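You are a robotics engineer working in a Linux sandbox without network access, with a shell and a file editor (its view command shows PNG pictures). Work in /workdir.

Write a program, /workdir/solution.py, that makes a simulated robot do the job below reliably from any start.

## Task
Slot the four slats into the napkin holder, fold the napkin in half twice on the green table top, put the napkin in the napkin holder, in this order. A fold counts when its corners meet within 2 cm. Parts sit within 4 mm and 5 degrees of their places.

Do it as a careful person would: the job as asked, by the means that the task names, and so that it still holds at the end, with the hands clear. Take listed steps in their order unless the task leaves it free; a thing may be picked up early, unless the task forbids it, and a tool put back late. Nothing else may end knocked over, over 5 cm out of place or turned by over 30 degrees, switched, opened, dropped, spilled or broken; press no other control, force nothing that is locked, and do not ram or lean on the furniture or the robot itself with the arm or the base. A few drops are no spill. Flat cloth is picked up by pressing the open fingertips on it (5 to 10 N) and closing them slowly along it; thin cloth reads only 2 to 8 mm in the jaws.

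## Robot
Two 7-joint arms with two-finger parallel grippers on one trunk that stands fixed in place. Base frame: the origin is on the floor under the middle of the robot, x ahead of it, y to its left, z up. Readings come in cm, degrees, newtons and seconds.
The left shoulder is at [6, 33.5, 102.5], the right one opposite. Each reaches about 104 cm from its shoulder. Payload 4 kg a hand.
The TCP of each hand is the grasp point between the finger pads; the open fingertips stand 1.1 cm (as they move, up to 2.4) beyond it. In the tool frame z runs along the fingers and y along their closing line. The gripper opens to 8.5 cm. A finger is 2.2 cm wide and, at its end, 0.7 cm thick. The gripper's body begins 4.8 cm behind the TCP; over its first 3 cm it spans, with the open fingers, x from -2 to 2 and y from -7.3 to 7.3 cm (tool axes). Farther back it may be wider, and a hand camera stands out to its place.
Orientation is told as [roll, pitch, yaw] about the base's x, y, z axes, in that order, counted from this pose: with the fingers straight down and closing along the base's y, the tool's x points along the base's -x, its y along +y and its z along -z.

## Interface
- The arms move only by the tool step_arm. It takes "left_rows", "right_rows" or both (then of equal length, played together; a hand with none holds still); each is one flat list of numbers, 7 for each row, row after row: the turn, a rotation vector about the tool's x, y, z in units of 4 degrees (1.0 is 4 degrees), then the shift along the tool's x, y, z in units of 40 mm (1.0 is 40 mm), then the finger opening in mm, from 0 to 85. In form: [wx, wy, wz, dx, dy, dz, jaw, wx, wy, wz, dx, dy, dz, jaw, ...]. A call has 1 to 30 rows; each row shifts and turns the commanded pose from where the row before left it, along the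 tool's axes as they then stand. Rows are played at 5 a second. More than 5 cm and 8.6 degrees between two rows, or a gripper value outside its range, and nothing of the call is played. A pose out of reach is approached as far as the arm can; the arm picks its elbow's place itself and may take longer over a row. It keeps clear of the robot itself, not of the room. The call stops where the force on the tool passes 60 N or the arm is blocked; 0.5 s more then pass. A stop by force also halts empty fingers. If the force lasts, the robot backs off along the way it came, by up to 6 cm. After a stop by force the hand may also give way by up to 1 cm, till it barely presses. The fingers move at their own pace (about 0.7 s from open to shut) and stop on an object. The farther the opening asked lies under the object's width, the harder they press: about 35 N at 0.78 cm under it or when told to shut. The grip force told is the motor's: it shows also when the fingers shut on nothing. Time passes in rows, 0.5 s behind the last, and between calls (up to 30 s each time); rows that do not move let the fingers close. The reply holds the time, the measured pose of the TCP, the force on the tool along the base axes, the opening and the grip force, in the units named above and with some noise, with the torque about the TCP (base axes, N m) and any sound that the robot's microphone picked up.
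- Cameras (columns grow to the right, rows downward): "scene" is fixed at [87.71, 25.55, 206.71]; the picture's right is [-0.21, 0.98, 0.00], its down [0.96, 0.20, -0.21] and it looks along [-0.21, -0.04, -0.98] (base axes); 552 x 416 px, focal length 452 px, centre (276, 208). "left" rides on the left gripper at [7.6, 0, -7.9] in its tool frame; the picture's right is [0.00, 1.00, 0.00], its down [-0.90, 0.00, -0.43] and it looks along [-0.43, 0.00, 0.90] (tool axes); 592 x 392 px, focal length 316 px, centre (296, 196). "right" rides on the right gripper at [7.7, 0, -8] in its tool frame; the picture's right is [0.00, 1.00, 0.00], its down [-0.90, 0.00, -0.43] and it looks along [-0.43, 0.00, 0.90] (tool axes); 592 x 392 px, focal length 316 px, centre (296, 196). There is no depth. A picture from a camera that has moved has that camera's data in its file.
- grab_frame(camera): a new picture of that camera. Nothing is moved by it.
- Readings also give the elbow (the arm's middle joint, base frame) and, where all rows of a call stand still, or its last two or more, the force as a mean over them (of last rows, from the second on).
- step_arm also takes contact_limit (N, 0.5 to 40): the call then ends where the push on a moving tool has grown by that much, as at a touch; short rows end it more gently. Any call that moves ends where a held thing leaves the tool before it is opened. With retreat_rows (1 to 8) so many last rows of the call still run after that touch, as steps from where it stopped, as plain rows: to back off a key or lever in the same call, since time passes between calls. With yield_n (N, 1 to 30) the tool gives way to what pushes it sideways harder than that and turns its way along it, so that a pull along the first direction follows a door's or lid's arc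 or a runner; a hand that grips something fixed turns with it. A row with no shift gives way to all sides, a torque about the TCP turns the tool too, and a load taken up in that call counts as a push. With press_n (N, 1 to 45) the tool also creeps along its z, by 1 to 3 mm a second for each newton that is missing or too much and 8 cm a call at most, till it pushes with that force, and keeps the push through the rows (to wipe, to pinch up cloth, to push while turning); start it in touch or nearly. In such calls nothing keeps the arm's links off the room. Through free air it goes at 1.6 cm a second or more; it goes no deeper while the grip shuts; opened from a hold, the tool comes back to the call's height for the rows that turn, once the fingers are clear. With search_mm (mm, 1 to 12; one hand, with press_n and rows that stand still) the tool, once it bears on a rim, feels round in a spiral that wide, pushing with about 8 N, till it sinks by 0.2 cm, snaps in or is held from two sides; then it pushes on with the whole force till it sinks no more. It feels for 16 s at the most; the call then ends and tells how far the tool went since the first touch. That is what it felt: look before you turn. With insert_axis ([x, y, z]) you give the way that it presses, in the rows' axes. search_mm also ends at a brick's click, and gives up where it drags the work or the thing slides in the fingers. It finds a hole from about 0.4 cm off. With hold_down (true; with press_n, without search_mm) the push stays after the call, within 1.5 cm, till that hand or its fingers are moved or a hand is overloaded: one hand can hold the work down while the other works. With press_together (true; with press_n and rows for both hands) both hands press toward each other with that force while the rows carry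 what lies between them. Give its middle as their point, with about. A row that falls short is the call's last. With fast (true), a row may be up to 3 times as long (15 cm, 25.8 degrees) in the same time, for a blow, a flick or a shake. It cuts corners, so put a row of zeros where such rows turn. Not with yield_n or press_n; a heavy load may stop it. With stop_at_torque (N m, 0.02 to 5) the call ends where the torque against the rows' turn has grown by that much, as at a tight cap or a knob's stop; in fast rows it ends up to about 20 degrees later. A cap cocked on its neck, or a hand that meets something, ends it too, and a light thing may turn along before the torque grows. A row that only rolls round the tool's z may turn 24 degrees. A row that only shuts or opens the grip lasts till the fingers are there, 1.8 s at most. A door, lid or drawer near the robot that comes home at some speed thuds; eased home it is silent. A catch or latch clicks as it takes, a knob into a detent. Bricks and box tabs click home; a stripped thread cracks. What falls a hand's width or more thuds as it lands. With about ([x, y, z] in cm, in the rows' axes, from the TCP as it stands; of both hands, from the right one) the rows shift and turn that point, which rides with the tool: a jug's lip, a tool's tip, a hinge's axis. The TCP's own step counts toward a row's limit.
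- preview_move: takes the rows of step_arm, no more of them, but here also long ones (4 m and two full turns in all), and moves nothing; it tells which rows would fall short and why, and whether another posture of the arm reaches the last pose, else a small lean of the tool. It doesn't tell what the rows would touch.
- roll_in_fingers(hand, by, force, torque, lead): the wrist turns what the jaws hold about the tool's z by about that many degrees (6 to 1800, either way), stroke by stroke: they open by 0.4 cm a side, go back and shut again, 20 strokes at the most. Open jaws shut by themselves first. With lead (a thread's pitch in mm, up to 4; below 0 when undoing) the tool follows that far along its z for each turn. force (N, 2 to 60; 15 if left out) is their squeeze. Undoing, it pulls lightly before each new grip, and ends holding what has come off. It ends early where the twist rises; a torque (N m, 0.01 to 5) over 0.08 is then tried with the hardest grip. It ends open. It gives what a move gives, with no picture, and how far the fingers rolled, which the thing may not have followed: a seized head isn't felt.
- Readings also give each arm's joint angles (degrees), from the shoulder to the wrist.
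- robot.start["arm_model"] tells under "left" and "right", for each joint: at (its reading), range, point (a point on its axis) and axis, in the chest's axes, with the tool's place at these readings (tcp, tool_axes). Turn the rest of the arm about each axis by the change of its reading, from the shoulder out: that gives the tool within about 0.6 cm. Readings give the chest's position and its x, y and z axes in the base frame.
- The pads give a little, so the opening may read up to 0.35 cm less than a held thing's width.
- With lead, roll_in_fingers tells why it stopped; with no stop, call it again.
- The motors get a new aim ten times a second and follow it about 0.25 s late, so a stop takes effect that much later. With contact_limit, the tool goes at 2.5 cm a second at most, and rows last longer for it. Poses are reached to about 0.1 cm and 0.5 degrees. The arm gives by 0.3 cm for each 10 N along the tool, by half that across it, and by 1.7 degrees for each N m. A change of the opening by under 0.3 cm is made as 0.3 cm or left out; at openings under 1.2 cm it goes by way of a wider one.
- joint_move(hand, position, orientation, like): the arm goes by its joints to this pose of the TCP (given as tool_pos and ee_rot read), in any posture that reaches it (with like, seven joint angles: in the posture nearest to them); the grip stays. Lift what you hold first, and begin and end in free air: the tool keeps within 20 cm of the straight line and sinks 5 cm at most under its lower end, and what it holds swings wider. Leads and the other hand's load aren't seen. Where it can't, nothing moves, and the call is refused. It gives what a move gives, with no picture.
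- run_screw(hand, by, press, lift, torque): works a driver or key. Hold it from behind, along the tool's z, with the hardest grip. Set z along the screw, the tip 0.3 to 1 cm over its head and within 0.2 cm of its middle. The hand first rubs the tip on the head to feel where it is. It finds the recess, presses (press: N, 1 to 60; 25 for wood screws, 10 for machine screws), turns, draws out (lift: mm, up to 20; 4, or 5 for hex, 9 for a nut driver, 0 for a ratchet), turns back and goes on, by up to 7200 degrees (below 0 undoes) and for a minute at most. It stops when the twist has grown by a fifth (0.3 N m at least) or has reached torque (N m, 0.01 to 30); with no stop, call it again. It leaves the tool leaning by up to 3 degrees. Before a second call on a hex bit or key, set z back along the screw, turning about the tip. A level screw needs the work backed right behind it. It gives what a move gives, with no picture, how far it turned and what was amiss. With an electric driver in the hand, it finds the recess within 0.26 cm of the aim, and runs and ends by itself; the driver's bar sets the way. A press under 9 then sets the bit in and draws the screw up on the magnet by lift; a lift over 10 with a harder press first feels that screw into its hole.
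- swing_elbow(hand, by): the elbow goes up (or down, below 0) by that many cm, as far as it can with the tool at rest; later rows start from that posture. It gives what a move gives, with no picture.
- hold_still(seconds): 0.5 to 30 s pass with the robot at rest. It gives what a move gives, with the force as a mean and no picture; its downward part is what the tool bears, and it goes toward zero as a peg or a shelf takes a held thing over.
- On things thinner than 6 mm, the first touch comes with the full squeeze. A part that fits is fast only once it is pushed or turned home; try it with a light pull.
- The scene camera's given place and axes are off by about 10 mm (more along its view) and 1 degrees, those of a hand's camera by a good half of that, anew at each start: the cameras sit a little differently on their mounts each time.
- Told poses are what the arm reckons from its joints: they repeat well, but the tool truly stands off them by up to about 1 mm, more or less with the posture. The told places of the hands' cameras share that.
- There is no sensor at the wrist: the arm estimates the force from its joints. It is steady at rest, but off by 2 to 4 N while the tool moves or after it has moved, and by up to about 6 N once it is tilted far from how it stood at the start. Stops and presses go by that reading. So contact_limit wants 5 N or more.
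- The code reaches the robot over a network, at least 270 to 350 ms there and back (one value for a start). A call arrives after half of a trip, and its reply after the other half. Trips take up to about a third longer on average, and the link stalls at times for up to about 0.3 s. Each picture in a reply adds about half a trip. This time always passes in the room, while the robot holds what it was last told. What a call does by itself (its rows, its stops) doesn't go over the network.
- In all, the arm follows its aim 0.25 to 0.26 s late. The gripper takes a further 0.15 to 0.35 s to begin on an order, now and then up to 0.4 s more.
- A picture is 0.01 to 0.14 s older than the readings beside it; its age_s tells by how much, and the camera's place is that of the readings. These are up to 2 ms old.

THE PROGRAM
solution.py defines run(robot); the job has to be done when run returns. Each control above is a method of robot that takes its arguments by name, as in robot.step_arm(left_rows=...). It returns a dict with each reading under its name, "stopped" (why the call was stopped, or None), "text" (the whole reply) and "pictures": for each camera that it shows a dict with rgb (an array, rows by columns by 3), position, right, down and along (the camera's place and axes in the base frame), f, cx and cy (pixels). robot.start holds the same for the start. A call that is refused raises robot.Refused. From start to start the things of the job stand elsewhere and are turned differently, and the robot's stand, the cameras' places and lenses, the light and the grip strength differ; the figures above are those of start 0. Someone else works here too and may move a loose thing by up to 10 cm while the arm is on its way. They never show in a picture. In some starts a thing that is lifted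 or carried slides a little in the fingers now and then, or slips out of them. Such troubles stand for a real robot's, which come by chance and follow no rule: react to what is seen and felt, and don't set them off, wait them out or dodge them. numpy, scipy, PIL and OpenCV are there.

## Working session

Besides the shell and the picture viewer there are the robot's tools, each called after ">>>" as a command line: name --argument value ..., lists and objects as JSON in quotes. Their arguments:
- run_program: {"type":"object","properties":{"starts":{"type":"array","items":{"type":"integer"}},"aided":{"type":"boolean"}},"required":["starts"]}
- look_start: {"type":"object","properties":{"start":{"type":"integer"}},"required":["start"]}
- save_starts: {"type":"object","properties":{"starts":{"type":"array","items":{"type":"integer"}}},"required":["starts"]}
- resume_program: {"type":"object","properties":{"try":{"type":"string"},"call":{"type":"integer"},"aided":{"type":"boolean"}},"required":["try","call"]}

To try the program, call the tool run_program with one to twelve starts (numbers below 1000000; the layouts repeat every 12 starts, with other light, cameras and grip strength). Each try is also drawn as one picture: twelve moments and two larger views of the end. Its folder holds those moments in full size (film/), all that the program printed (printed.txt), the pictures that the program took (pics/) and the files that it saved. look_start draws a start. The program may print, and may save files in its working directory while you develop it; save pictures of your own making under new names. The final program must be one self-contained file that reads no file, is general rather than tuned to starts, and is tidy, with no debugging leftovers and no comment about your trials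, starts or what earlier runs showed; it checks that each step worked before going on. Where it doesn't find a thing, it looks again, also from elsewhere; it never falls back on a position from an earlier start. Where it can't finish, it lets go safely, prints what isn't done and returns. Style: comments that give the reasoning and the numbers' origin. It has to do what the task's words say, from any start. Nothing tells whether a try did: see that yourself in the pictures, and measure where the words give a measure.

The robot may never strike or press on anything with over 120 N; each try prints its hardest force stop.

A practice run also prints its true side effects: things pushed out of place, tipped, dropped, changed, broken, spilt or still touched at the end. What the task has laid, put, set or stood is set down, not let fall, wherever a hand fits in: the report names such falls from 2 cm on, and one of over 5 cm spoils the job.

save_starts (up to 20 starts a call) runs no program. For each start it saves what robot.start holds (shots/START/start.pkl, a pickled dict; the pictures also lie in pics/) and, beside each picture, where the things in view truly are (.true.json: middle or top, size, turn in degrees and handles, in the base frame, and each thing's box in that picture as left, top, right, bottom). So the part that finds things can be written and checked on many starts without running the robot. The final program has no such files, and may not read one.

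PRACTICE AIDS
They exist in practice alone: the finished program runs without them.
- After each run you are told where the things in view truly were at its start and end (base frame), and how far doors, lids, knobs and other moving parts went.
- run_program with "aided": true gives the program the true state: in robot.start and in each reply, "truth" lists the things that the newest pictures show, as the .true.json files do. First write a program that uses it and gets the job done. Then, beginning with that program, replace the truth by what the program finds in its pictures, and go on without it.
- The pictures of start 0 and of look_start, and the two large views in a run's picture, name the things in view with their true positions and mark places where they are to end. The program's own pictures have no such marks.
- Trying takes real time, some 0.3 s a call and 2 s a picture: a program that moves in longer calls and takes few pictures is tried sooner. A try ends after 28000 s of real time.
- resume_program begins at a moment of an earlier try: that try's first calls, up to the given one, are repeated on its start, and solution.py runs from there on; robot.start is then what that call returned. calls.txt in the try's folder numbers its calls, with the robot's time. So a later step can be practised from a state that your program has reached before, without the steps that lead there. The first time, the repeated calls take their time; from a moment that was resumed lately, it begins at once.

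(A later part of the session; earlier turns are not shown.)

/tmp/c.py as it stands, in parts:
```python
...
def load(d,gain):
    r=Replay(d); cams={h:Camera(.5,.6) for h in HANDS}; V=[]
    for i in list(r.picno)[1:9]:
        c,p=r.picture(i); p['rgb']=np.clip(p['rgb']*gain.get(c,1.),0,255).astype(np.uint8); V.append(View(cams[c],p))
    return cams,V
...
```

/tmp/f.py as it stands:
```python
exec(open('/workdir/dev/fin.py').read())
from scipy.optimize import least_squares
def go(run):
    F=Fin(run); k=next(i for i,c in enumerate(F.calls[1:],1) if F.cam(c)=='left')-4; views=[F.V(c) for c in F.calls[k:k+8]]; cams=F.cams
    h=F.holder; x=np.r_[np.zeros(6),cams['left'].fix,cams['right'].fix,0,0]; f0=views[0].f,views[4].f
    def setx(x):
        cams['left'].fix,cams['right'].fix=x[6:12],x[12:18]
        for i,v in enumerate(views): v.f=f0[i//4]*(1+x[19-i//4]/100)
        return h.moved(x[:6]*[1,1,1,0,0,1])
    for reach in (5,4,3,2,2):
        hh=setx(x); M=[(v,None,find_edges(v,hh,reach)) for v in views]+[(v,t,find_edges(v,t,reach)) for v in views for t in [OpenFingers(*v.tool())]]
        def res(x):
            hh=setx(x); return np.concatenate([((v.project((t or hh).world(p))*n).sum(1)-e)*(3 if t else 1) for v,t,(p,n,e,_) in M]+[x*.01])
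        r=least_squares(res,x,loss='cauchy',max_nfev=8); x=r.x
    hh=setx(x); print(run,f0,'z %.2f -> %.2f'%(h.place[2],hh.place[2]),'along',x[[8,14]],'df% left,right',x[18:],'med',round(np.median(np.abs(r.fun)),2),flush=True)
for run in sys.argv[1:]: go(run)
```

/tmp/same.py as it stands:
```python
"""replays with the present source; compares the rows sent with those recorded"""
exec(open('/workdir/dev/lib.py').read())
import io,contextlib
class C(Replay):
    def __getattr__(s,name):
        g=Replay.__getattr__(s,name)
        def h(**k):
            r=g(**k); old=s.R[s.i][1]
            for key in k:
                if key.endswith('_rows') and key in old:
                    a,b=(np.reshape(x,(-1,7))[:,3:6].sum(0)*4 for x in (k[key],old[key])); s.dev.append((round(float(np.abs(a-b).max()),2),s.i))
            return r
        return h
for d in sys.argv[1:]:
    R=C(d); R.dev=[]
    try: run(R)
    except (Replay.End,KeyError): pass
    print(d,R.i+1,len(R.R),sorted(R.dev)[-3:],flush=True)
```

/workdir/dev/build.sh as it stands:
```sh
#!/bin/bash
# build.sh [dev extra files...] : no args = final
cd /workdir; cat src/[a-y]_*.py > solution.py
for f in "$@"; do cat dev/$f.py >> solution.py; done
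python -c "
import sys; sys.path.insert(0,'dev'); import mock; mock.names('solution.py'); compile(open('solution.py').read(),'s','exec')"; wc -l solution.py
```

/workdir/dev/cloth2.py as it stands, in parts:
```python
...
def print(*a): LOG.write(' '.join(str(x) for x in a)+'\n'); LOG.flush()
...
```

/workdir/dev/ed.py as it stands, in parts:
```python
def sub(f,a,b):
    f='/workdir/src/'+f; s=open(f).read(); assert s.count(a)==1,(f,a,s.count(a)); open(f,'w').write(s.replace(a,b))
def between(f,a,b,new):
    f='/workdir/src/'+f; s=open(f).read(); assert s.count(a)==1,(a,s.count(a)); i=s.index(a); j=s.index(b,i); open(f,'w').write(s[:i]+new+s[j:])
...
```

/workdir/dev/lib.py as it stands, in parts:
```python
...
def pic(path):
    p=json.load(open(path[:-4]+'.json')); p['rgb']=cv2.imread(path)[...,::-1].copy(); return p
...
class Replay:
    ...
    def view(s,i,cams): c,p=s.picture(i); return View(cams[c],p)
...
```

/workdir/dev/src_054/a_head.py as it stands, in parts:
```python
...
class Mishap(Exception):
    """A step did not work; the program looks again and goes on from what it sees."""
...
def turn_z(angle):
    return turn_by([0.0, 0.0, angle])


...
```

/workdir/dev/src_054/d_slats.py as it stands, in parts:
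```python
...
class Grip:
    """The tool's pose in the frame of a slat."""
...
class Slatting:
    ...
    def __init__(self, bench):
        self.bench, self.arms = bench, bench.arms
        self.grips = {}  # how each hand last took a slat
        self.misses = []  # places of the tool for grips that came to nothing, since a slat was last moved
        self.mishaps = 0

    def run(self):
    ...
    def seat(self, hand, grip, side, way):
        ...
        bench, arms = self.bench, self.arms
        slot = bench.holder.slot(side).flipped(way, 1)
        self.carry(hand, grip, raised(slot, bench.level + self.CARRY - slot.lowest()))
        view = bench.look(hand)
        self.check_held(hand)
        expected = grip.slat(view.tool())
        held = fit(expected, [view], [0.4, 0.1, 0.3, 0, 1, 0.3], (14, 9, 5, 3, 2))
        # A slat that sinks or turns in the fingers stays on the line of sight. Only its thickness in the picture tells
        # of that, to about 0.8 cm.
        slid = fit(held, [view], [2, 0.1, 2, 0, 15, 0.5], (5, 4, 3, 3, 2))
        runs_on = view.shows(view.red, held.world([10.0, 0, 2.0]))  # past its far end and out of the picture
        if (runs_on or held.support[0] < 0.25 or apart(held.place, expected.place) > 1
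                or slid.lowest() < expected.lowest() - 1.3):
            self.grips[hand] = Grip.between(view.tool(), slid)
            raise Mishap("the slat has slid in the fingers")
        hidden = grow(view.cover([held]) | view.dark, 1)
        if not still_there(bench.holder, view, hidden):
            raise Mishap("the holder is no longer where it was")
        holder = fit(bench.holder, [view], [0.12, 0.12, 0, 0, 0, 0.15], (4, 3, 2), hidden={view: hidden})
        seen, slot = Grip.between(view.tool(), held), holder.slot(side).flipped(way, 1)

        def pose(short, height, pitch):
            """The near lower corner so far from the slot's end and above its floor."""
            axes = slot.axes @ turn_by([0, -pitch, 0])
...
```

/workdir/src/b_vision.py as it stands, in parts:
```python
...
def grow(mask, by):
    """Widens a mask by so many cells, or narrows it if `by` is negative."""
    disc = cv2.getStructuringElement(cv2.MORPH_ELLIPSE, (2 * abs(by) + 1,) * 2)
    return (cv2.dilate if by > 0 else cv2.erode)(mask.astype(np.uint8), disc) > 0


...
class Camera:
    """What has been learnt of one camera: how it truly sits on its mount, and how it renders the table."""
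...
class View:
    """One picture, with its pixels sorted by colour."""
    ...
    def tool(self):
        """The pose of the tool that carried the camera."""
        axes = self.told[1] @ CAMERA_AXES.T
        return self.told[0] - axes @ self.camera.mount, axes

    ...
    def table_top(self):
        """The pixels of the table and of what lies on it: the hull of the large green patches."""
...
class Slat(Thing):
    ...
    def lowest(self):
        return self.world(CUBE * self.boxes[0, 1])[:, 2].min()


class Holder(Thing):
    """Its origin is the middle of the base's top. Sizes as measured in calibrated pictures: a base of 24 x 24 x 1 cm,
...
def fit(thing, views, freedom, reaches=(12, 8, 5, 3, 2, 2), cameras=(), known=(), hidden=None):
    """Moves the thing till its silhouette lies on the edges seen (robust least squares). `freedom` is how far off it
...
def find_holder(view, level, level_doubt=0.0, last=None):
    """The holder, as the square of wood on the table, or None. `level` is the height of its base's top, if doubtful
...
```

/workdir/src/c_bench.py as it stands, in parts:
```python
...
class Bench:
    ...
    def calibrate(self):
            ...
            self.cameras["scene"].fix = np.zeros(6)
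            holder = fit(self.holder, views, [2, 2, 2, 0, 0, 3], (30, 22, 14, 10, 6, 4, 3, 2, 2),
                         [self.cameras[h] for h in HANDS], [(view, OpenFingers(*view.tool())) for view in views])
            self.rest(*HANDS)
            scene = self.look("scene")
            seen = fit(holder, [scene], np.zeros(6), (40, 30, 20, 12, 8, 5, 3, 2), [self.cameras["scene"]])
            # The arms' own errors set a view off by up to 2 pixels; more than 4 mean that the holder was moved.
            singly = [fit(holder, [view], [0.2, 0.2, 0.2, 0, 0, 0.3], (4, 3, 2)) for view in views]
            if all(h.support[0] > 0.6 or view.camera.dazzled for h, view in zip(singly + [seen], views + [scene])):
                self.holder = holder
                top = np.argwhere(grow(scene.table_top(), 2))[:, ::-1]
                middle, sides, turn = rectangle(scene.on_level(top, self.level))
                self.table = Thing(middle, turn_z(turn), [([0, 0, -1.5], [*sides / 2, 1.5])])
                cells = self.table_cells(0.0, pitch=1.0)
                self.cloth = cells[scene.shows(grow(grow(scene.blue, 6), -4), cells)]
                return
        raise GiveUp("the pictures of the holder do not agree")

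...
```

View /workdir/z.png

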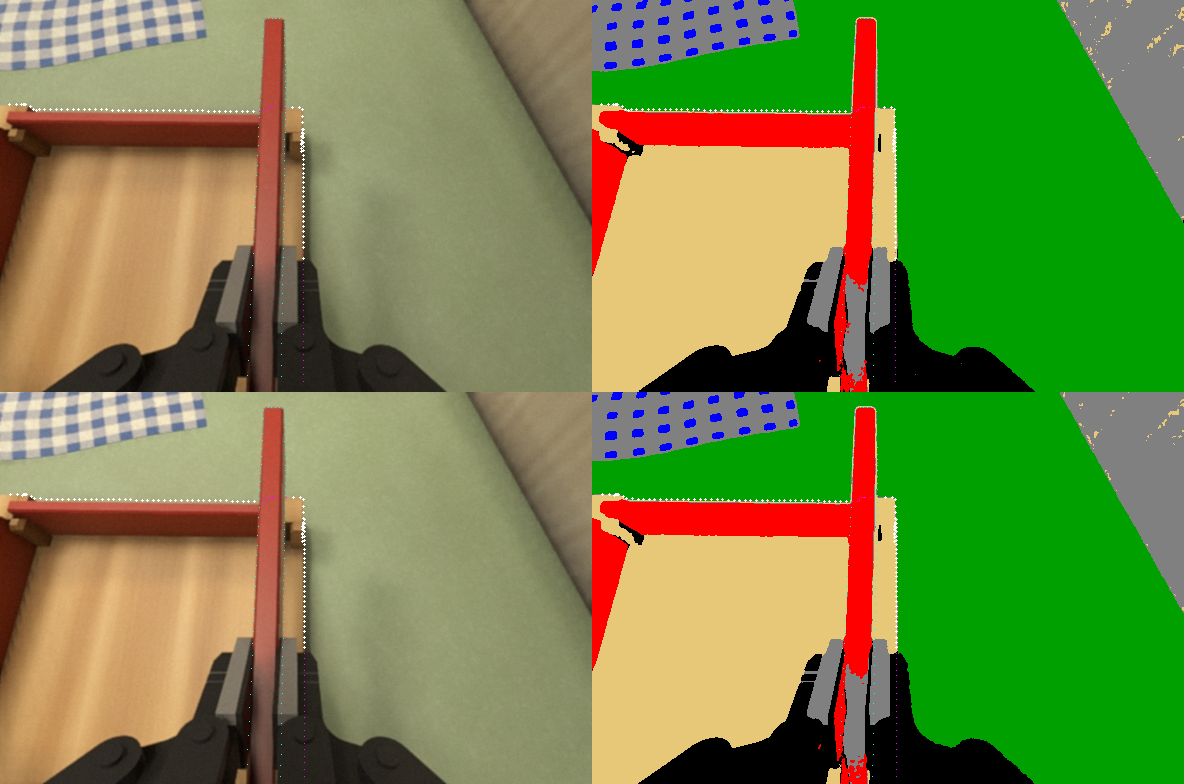

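```bash
cd /workdir; export OMP_NUM_THREADS=1 OPENBLAS_NUM_THREADS=1; python - <<'E'
exec(open('dev/ed.py').read())
sub(D,'''        # of that, to about 0.8 cm.
''','''        # of that, to about 0.8 cm. A sheen on it misleads the same way each time, so each alarm widens the limit.
''')
sub(D,'''                or slid.lowest() < expected.lowest() - 1.3):
            self.grips[hand] = Grip.between(view.tool(), slid)
            raise Mishap("the slat has slid in the fingers")
''','''                or slid.lowest() < expected.lowest() - 1.3 - 0.5 * self.alarms):
            self.grips[hand], self.alarms = Grip.between(view.tool(), slid), self.alarms + 1
            raise Mishap("the slat has slid in the fingers")
        self.alarms = 0
''')
sub(D,'''        self.mishaps = 0
''','''        self.alarms = 0  # how often in a row a slat has seemed to have slid in the fingers
        self.mishaps = 0
''')
sub(C,'''            if all(h.support[0] > 0.6 or view.camera.dazzled for h, view in zip(singly + [seen], views + [scene])):
''','''            agree = all(h.support[0] > 0.6 or view.camera.dazzled for h, view in zip(singly, views))
            if agree and (seen.support[0] > 0.35 or scene.camera.dazzled):  # from afar, glare takes much of the outline
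''')
E
cat > /tmp/sc.py <<'E'
exec(open('/workdir/dev/lib.py').read())
src=open('/workdir/dev/src_054/b_vision.py').read(); O={**globals()}; exec(src,O)
out=[]
for f in sorted(glob.glob('/workdir/shots/*/pics/000_scene.png')):
    p=pic(f); T=json.load(open(f[:-4]+'.true.json'))['things']; v=View(Camera(1.2,1),p)
    if (v.rgb[...,0]>252).mean()<0.01: continue
    o=O['View'](O['Camera'](1.2,1),p); free=grow(v.table_top(),-6); H=next(t for t in T if t['name']=='napkin holder')
    for t in T:
        if 'table' not in t['name']: l,tp,r,b=t['box']; free[max(tp-3,0):b+3,max(l-3,0):r+3]=False
    h=Holder([*H['centre'][:2],75],turn_z(H['yaw'])); s=[]
    for w in (o,v): s.append(fit(h,[w],np.zeros(6),(40,30,20,12,8,5,3,2),[w.camera]).support[0])
    print(f.split('/')[3],'clipR %.2f'%(v.rgb[...,0]>252).mean(),v.camera.dazzled,'new wood on table',int((v.wood&~o.wood&free).sum()),'support',np.array(s),'found',find_holder(o,75.,4.) is not None,find_holder(v,75.,4.) is not None,flush=True)
E
python /tmp/sc.py & python /tmp/same.py 053_start160 053_start164 051_start184 042_start18; wait
```

```text
053_start160 295 295 [(0.04, 214), (0.1, 249), (0.1, 250)]
053_start164 268 268 [(0.07, 184), (0.16, 220), (0.16, 221)]
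051_start184 299 299 [(0.25, 207), (0.26, 207), (0.43, 166)]
042_start18 35 182 [(0.0, 26), (0.0, 29), (0.02, 31)]
Traceback (most recent call last):
  File "/tmp/sc.py", line 9, in <module>
    if 'table' not in t['name']: l,tp,r,b=t['box']; free[max(tp-3,0):b+3,max(l-3,0):r+3]=False
                                          ~^^^^^^^
KeyError: 'box'
```

```bash
cd /workdir; export OMP_NUM_THREADS=1 OPENBLAS_NUM_THREADS=1; sed -i "s/if 'table' not in t\['name'\]:/if 'table' not in t['name'] and 'box' in t:/" /tmp/sc.py; python /tmp/sc.py & python /tmp/same.py 051_start18 051_start164; wait
```

```text
0 clipR 0.03 False new wood on table 0 support [0.95 0.95] found True True
104 clipR 0.03 False new wood on table 0 support [0.97 0.97] found True True
110 clipR 0.03 False new wood on table 0 support [0.94 0.94] found True True
115 clipR 0.04 False new wood on table 0 support [0.95 0.95] found True True
119 clipR 0.03 False new wood on table 0 support [0.95 0.95] found True True
121 clipR 0.04 False new wood on table 0 support [0.87 0.87] found True True
122 clipR 0.04 False new wood on table 0 support [0.86 0.86] found True True
125 clipR 0.01 False new wood on table 0 support [0.95 0.95] found True True
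127 clipR 0.03 False new wood on table 0 support [0.93 0.93] found True True
130 clipR 0.05 False new wood on table 0 support [0.88 0.88] found True True
135 clipR 0.02 False new wood on table 0 support [0.96 0.96] found True True
136 clipR 0.01 False new wood on table 0 support [0.98 0.98] found True True
137 clipR 0.02 False new wood on table 0 support [0.93 0.93] found True True
141 clipR 0.04 False new wood on table 0 support [0.95 0.95] found True True
144 clipR 0.01 False new wood on table 0 support [0.96 0.96] found True True
145 clipR 0.02 False new wood on table 0 support [0.95 0.95] found True True
146 clipR 0.05 False new wood on table 0 support [0.98 0.98] found True True
148 clipR 0.04 False new wood on table 0 support [0.96 0.96] found True True
149 clipR 0.02 False new wood on table 0 support [0.93 0.93] found True True
152 clipR 0.01 False new wood on table 0 support [0.95 0.95] found True True
161 clipR 0.01 False new wood on table 0 support [0.94 0.94] found True True
168 clipR 0.05 False new wood on table 0 support [0.97 0.97] found True True
170 clipR 0.02 False new wood on table 0 support [0.98 0.98] found True True
174 clipR 0.01 False new wood on table 0 support [0.96 0.96] found True True
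176 clipR 0.01 False new wood on table 0 support [0.93 0.93] found True True
178 clipR 0.05 False new wood on table 0 support [0.94 0.94] found True True
181 clipR 0.03 False new wood on table 0 support [0.94 0.94] found True True
182 clipR 0.02 False new wood on table 0 support [0.97 0.97] found True True
184 clipR 0.01 False new wood on table 0 support [0.97 0.97] found True True
188 clipR 0.05 False new wood on table 0 support [0.94 0.94] found True True
189 clipR 0.06 False new wood on table 0 support [0.92 0.92] found True True
190 clipR 0.03 False new wood on table 0 support [0.98 0.98] found True True
195 clipR 0.03 False new wood on table 0 support [0.97 0.97] found True True
196 clipR 0.02 False new wood on table 0 support [0.96 0.96] found True True
197 clipR 0.03 False new wood on table 0 support [0.92 0.92] found True True
198 clipR 0.03 False new wood on table 0 support [0.99 0.99] found True True
199 clipR 0.02 False new wood on table 0 support [0.98 0.98] found True True
200 clipR 0.08 False new wood on table 0 support [0.9 0.9] found True True
206 clipR 0.02 False new wood on table 0 support [0.96 0.96] found True True
207 clipR 0.02 False new wood on table 0 support [0.96 0.96] found True True
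209 clipR 0.02 False new wood on table 0 support [0.92 0.92] found True True
212 clipR 0.02 False new wood on table 0 support [0.96 0.96] found True True
213 clipR 0.01 False new wood on table 0 support [0.96 0.96] found True True
214 clipR 0.01 False new wood on table 0 support [0.96 0.96] found True True
215 clipR 0.02 False new wood on table 0 support [0.97 0.97] found True True
216 clipR 0.03 False new wood on table 0 support [0.97 0.97] found True True
217 clipR 0.02 False new wood on table 0 support [1. 1.] found True True
218 clipR 0.09 False new wood on table 0 support [0.9 0.9] found True True
228 clipR 0.03 False new wood on table 0 support [0.97 0.97] found True True
230 clipR 0.02 False new wood on table 0 support [0.97 0.97] found True True
051_start18 301 301 [(0.05, 254), (0.06, 228), (0.16, 227)]
232 clipR 0.02 False new wood on table 0 support [0.96 0.96] found True True
233 clipR 0.05 False new wood on table 0 support [0.97 0.97] found True True
234 clipR 0.01 False new wood on table 0 support [0.95 0.95] found True True
237 clipR 0.02 False new wood on table 0 support [0.95 0.95] found True True
238 clipR 0.02 False new wood on table 0 support [0.97 0.97] found True True
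241 clipR 0.01 False new wood on table 0 support [0.94 0.94] found True True
243 clipR 0.04 False new wood on table 0 support [0.94 0.94] found True True
244 clipR 0.01 False new wood on table 0 support [0.97 0.97] found True True
246 clipR 0.03 False new wood on table 0 support [0.98 0.98] found True True
247 clipR 0.06 False new wood on table 0 support [0.88 0.88] found True True
249 clipR 0.03 False new wood on table 0 support [0.96 0.96] found True True
250 clipR 0.05 False new wood on table 0 support [0.91 0.91] found True True
252 clipR 0.01 False new wood on table 0 support [0.94 0.94] found True True
254 clipR 0.02 False new wood on table 0 support [0.96 0.96] found True True
256 clipR 0.02 False new wood on table 0 support [0.98 0.98] found True True
257 clipR 0.02 False new wood on table 0 support [0.99 0.99] found True True
310 clipR 0.13 False new wood on table 0 support [0.57 0.71] found False True
5 clipR 0.03 False new wood on table 0 support [0.83 0.83] found True True
6 clipR 0.07 False new wood on table 0 support [0.9 0.9] found True True
8 clipR 0.05 False new wood on table 0 support [0.96 0.96] found True True
051_start164 162 286 [(0.05, 82), (0.42, 26), (0.62, 158)]
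```

```bash
cd /workdir; dev/build.sh; awk 'length>120' solution.py | wc -l; diff dev/solution_054.py solution.py
```

```text
1804 solution.py
0
208c208
< # The hand cameras' told place and axes (right, down, along) in the tool's frame.
---
> # The hand cameras' usual place and axes (right, down, along) in the tool's frame.
245a246
>         self.mount = CAMERA_PLACE  # of a hand camera, as it is told
284c285
<         pale = (bright > 232) & (a + b > np.where(clipped[..., 0], 0.04, 0.1)) & (b > -0.01)
---
>         pale = np.where(clipped[..., 0], np.maximum(a, 0) + b > 0.04, a + b > 0.1) & (bright > 232) & (b > -0.01)
303c304
<         return self.told[0] - axes @ CAMERA_PLACE, axes
---
>         return self.told[0] - axes @ self.camera.mount, axes
728a730,734
>         for hand in HANDS:
>             # A camera may sit further forward along its line of sight. Across it, the readings add only their noise.
>             (place, axes), along = self.arms.pose(hand), CAMERA_AXES[:, 2]
>             told = (np.array(robot.start["pictures"][hand]["position"]) - place) @ axes
>             self.cameras[hand].mount = CAMERA_PLACE + along * ((told - CAMERA_PLACE) @ along)
851c857,858
<             if all(h.support[0] > 0.6 or view.camera.dazzled for h, view in zip(singly + [seen], views + [scene])):
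---
>             agree = all(h.support[0] > 0.6 or view.camera.dazzled for h, view in zip(singly, views))
>             if agree and (seen.support[0] > 0.35 or scene.camera.dazzled):  # from afar, glare takes much of the outline
978a986
>         self.alarms = 0  # how often in a row a slat has seemed to have slid in the fingers
1233c1241
<         # of that, to about 0.8 cm.
---
>         # of that, to about 0.8 cm. A sheen on it misleads the same way each time, so each alarm widens the limit.
1237,1238c1245,1246
<                 or slid.lowest() < expected.lowest() - 1.3):
<             self.grips[hand] = Grip.between(view.tool(), slid)
---
>                 or slid.lowest() < expected.lowest() - 1.3 - 0.5 * self.alarms):
>             self.grips[hand], self.alarms = Grip.between(view.tool(), slid), self.alarms + 1
1239a1248
>         self.alarms = 0
```

>>> run_program --starts '[309,310]'

```text
start 309: the program ran to its end; ended at 704 s after 296 calls; force stops 0; side effects: none; picture: runs/056_start309/film.png
truly, at the start (base frame, cm): napkin holder middle [72.5, -11.8, 76.1], turned -162.0 degrees; side slat middle [57.8, 57.2, 76.6], turned -74.0 degrees; side slat middle [61.1, 58.1, 76.6], turned -74.0 degrees; side slat middle [64.4, 59.1, 76.6], turned -74.0 degrees; side slat middle [67.6, 60.0, 76.6], turned -74.0 degrees; napkin middle [70.3, 25.0, 74.0], its own corners [[53.8, 41.9, 74.1], [53.6, 9.5, 74.1], [85.9, 8.7, 74.1], [86.1, 41.0, 74.1]], 100% lying open; green table top top [79.8, 25.0, 74.0], turned -90.0 degrees; napkin holder top [72.5, -11.8, 75.0], turned -162.0 degrees; slotted block middle [62.7, 58.6, 74.9], turned -74.0 degrees
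truly, at the end (base frame, cm): napkin holder middle [72.3, -11.6, 76.1], turned -162.0 degrees; side slat middle [69.2, -1.6, 77.0], turned -162.0 degrees; side slat middle [62.4, -14.8, 77.0], turned 108.0 degrees; side slat middle [82.3, -8.4, 77.0], turned 108.0 degrees; side slat middle [75.5, -21.5, 77.0], turned -162.0 degrees; napkin middle [72.0, -11.9, 75.4], its own corners [[66.7, -21.5, 75.2], [66.9, -21.1, 75.3], [67.1, -21.5, 75.3], [66.7, -21.2, 75.1]], 27% lying open; green table top top [79.8, 25.0, 74.0], turned -90.0 degrees; napkin holder top [72.3, -11.6, 75.0], turned -162.0 degrees; blue cased muffin middle [48.3, -61.5, 77.1], turned -129.0 degrees; red cased muffin middle [48.3, -69.5, 77.1], turned 106.0 degrees; green cased muffin middle [56.3, -61.5, 77.1], turned 12.0 degrees; blue cased muffin middle [56.3, -69.5, 77.1], turned -113.0 degrees; green cased muffin middle [64.3, -61.5, 77.1], turned -160.0 degrees; slotted block middle [62.7, 58.6, 74.9], turned -74.0 degrees; muffin board middle [60.3, -69.5, 74.4], turned -90.0 degrees; red cased muffin middle [64.3, -69.5, 77.1], turned 90.0 degrees

start 310: the program ran to its end; ended at 667 s after 294 calls; force stops 0; side effects: none; picture: runs/056_start310/film.png
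truly, at the start (base frame, cm): napkin holder middle [71.2, -7.2, 76.1], turned 72.0 degrees; side slat middle [60.5, 61.6, 76.6], turned -117.0 degrees; side slat middle [63.5, 60.0, 76.6], turned -117.0 degrees; side slat middle [66.5, 58.4, 76.6], turned -117.0 degrees; side slat middle [69.6, 56.9, 76.6], turned -117.0 degrees; napkin middle [73.5, 23.1, 74.0], its own corners [[57.3, 40.2, 74.1], [56.6, 7.9, 74.1], [88.9, 6.6, 74.1], [89.5, 38.9, 74.1]], 100% lying open; green table top top [79.8, 25.0, 74.0], turned -90.0 degrees; napkin holder top [71.2, -7.2, 75.0], turned 72.0 degrees; slotted block middle [65.0, 59.2, 74.9], turned -117.0 degrees
truly, at the end (base frame, cm): napkin holder middle [71.2, -7.2, 76.1], turned 71.0 degrees; side slat middle [61.4, -3.8, 77.0], turned 71.0 degrees; side slat middle [67.8, -17.0, 77.0], turned 161.0 degrees; side slat middle [74.6, 2.7, 77.0], turned 161.0 degrees; side slat middle [81.0, -10.6, 77.0], turned -109.0 degrees; napkin middle [70.7, -7.4, 75.4], its own corners [[60.7, -12.2, 75.2], [61.3, -11.8, 75.3], [61.2, -12.3, 75.3], [61.0, -11.9, 75.1]], 27% lying open; green table top top [79.8, 25.0, 74.0], turned -90.0 degrees; napkin holder top [71.2, -7.2, 75.0], turned 71.0 degrees; blue cased muffin middle [48.3, -61.5, 77.1], turned -129.0 degrees; red cased muffin middle [48.3, -69.5, 77.1], turned 106.0 degrees; green cased muffin middle [56.3, -61.5, 77.1], turned 12.0 degrees; blue cased muffin middle [56.3, -69.5, 77.1], turned -113.0 degrees; green cased muffin middle [64.3, -61.5, 77.1], turned -160.0 degrees; muffin board middle [60.3, -69.5, 74.4], turned -90.0 degrees; slotted block middle [65.0, 59.3, 74.9], turned -118.0 degrees; red cased muffin middle [64.3, -69.5, 77.1], turned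 90.0 degrees
```

```bash
cd /workdir; cat src/[a-y]_*.py | cmp - solution.py && echo "solution.py is the clean build"; ls runs | tail -4
```

```text
solution.py is the clean build
054_start310
054_start311
056_start309
056_start310
```

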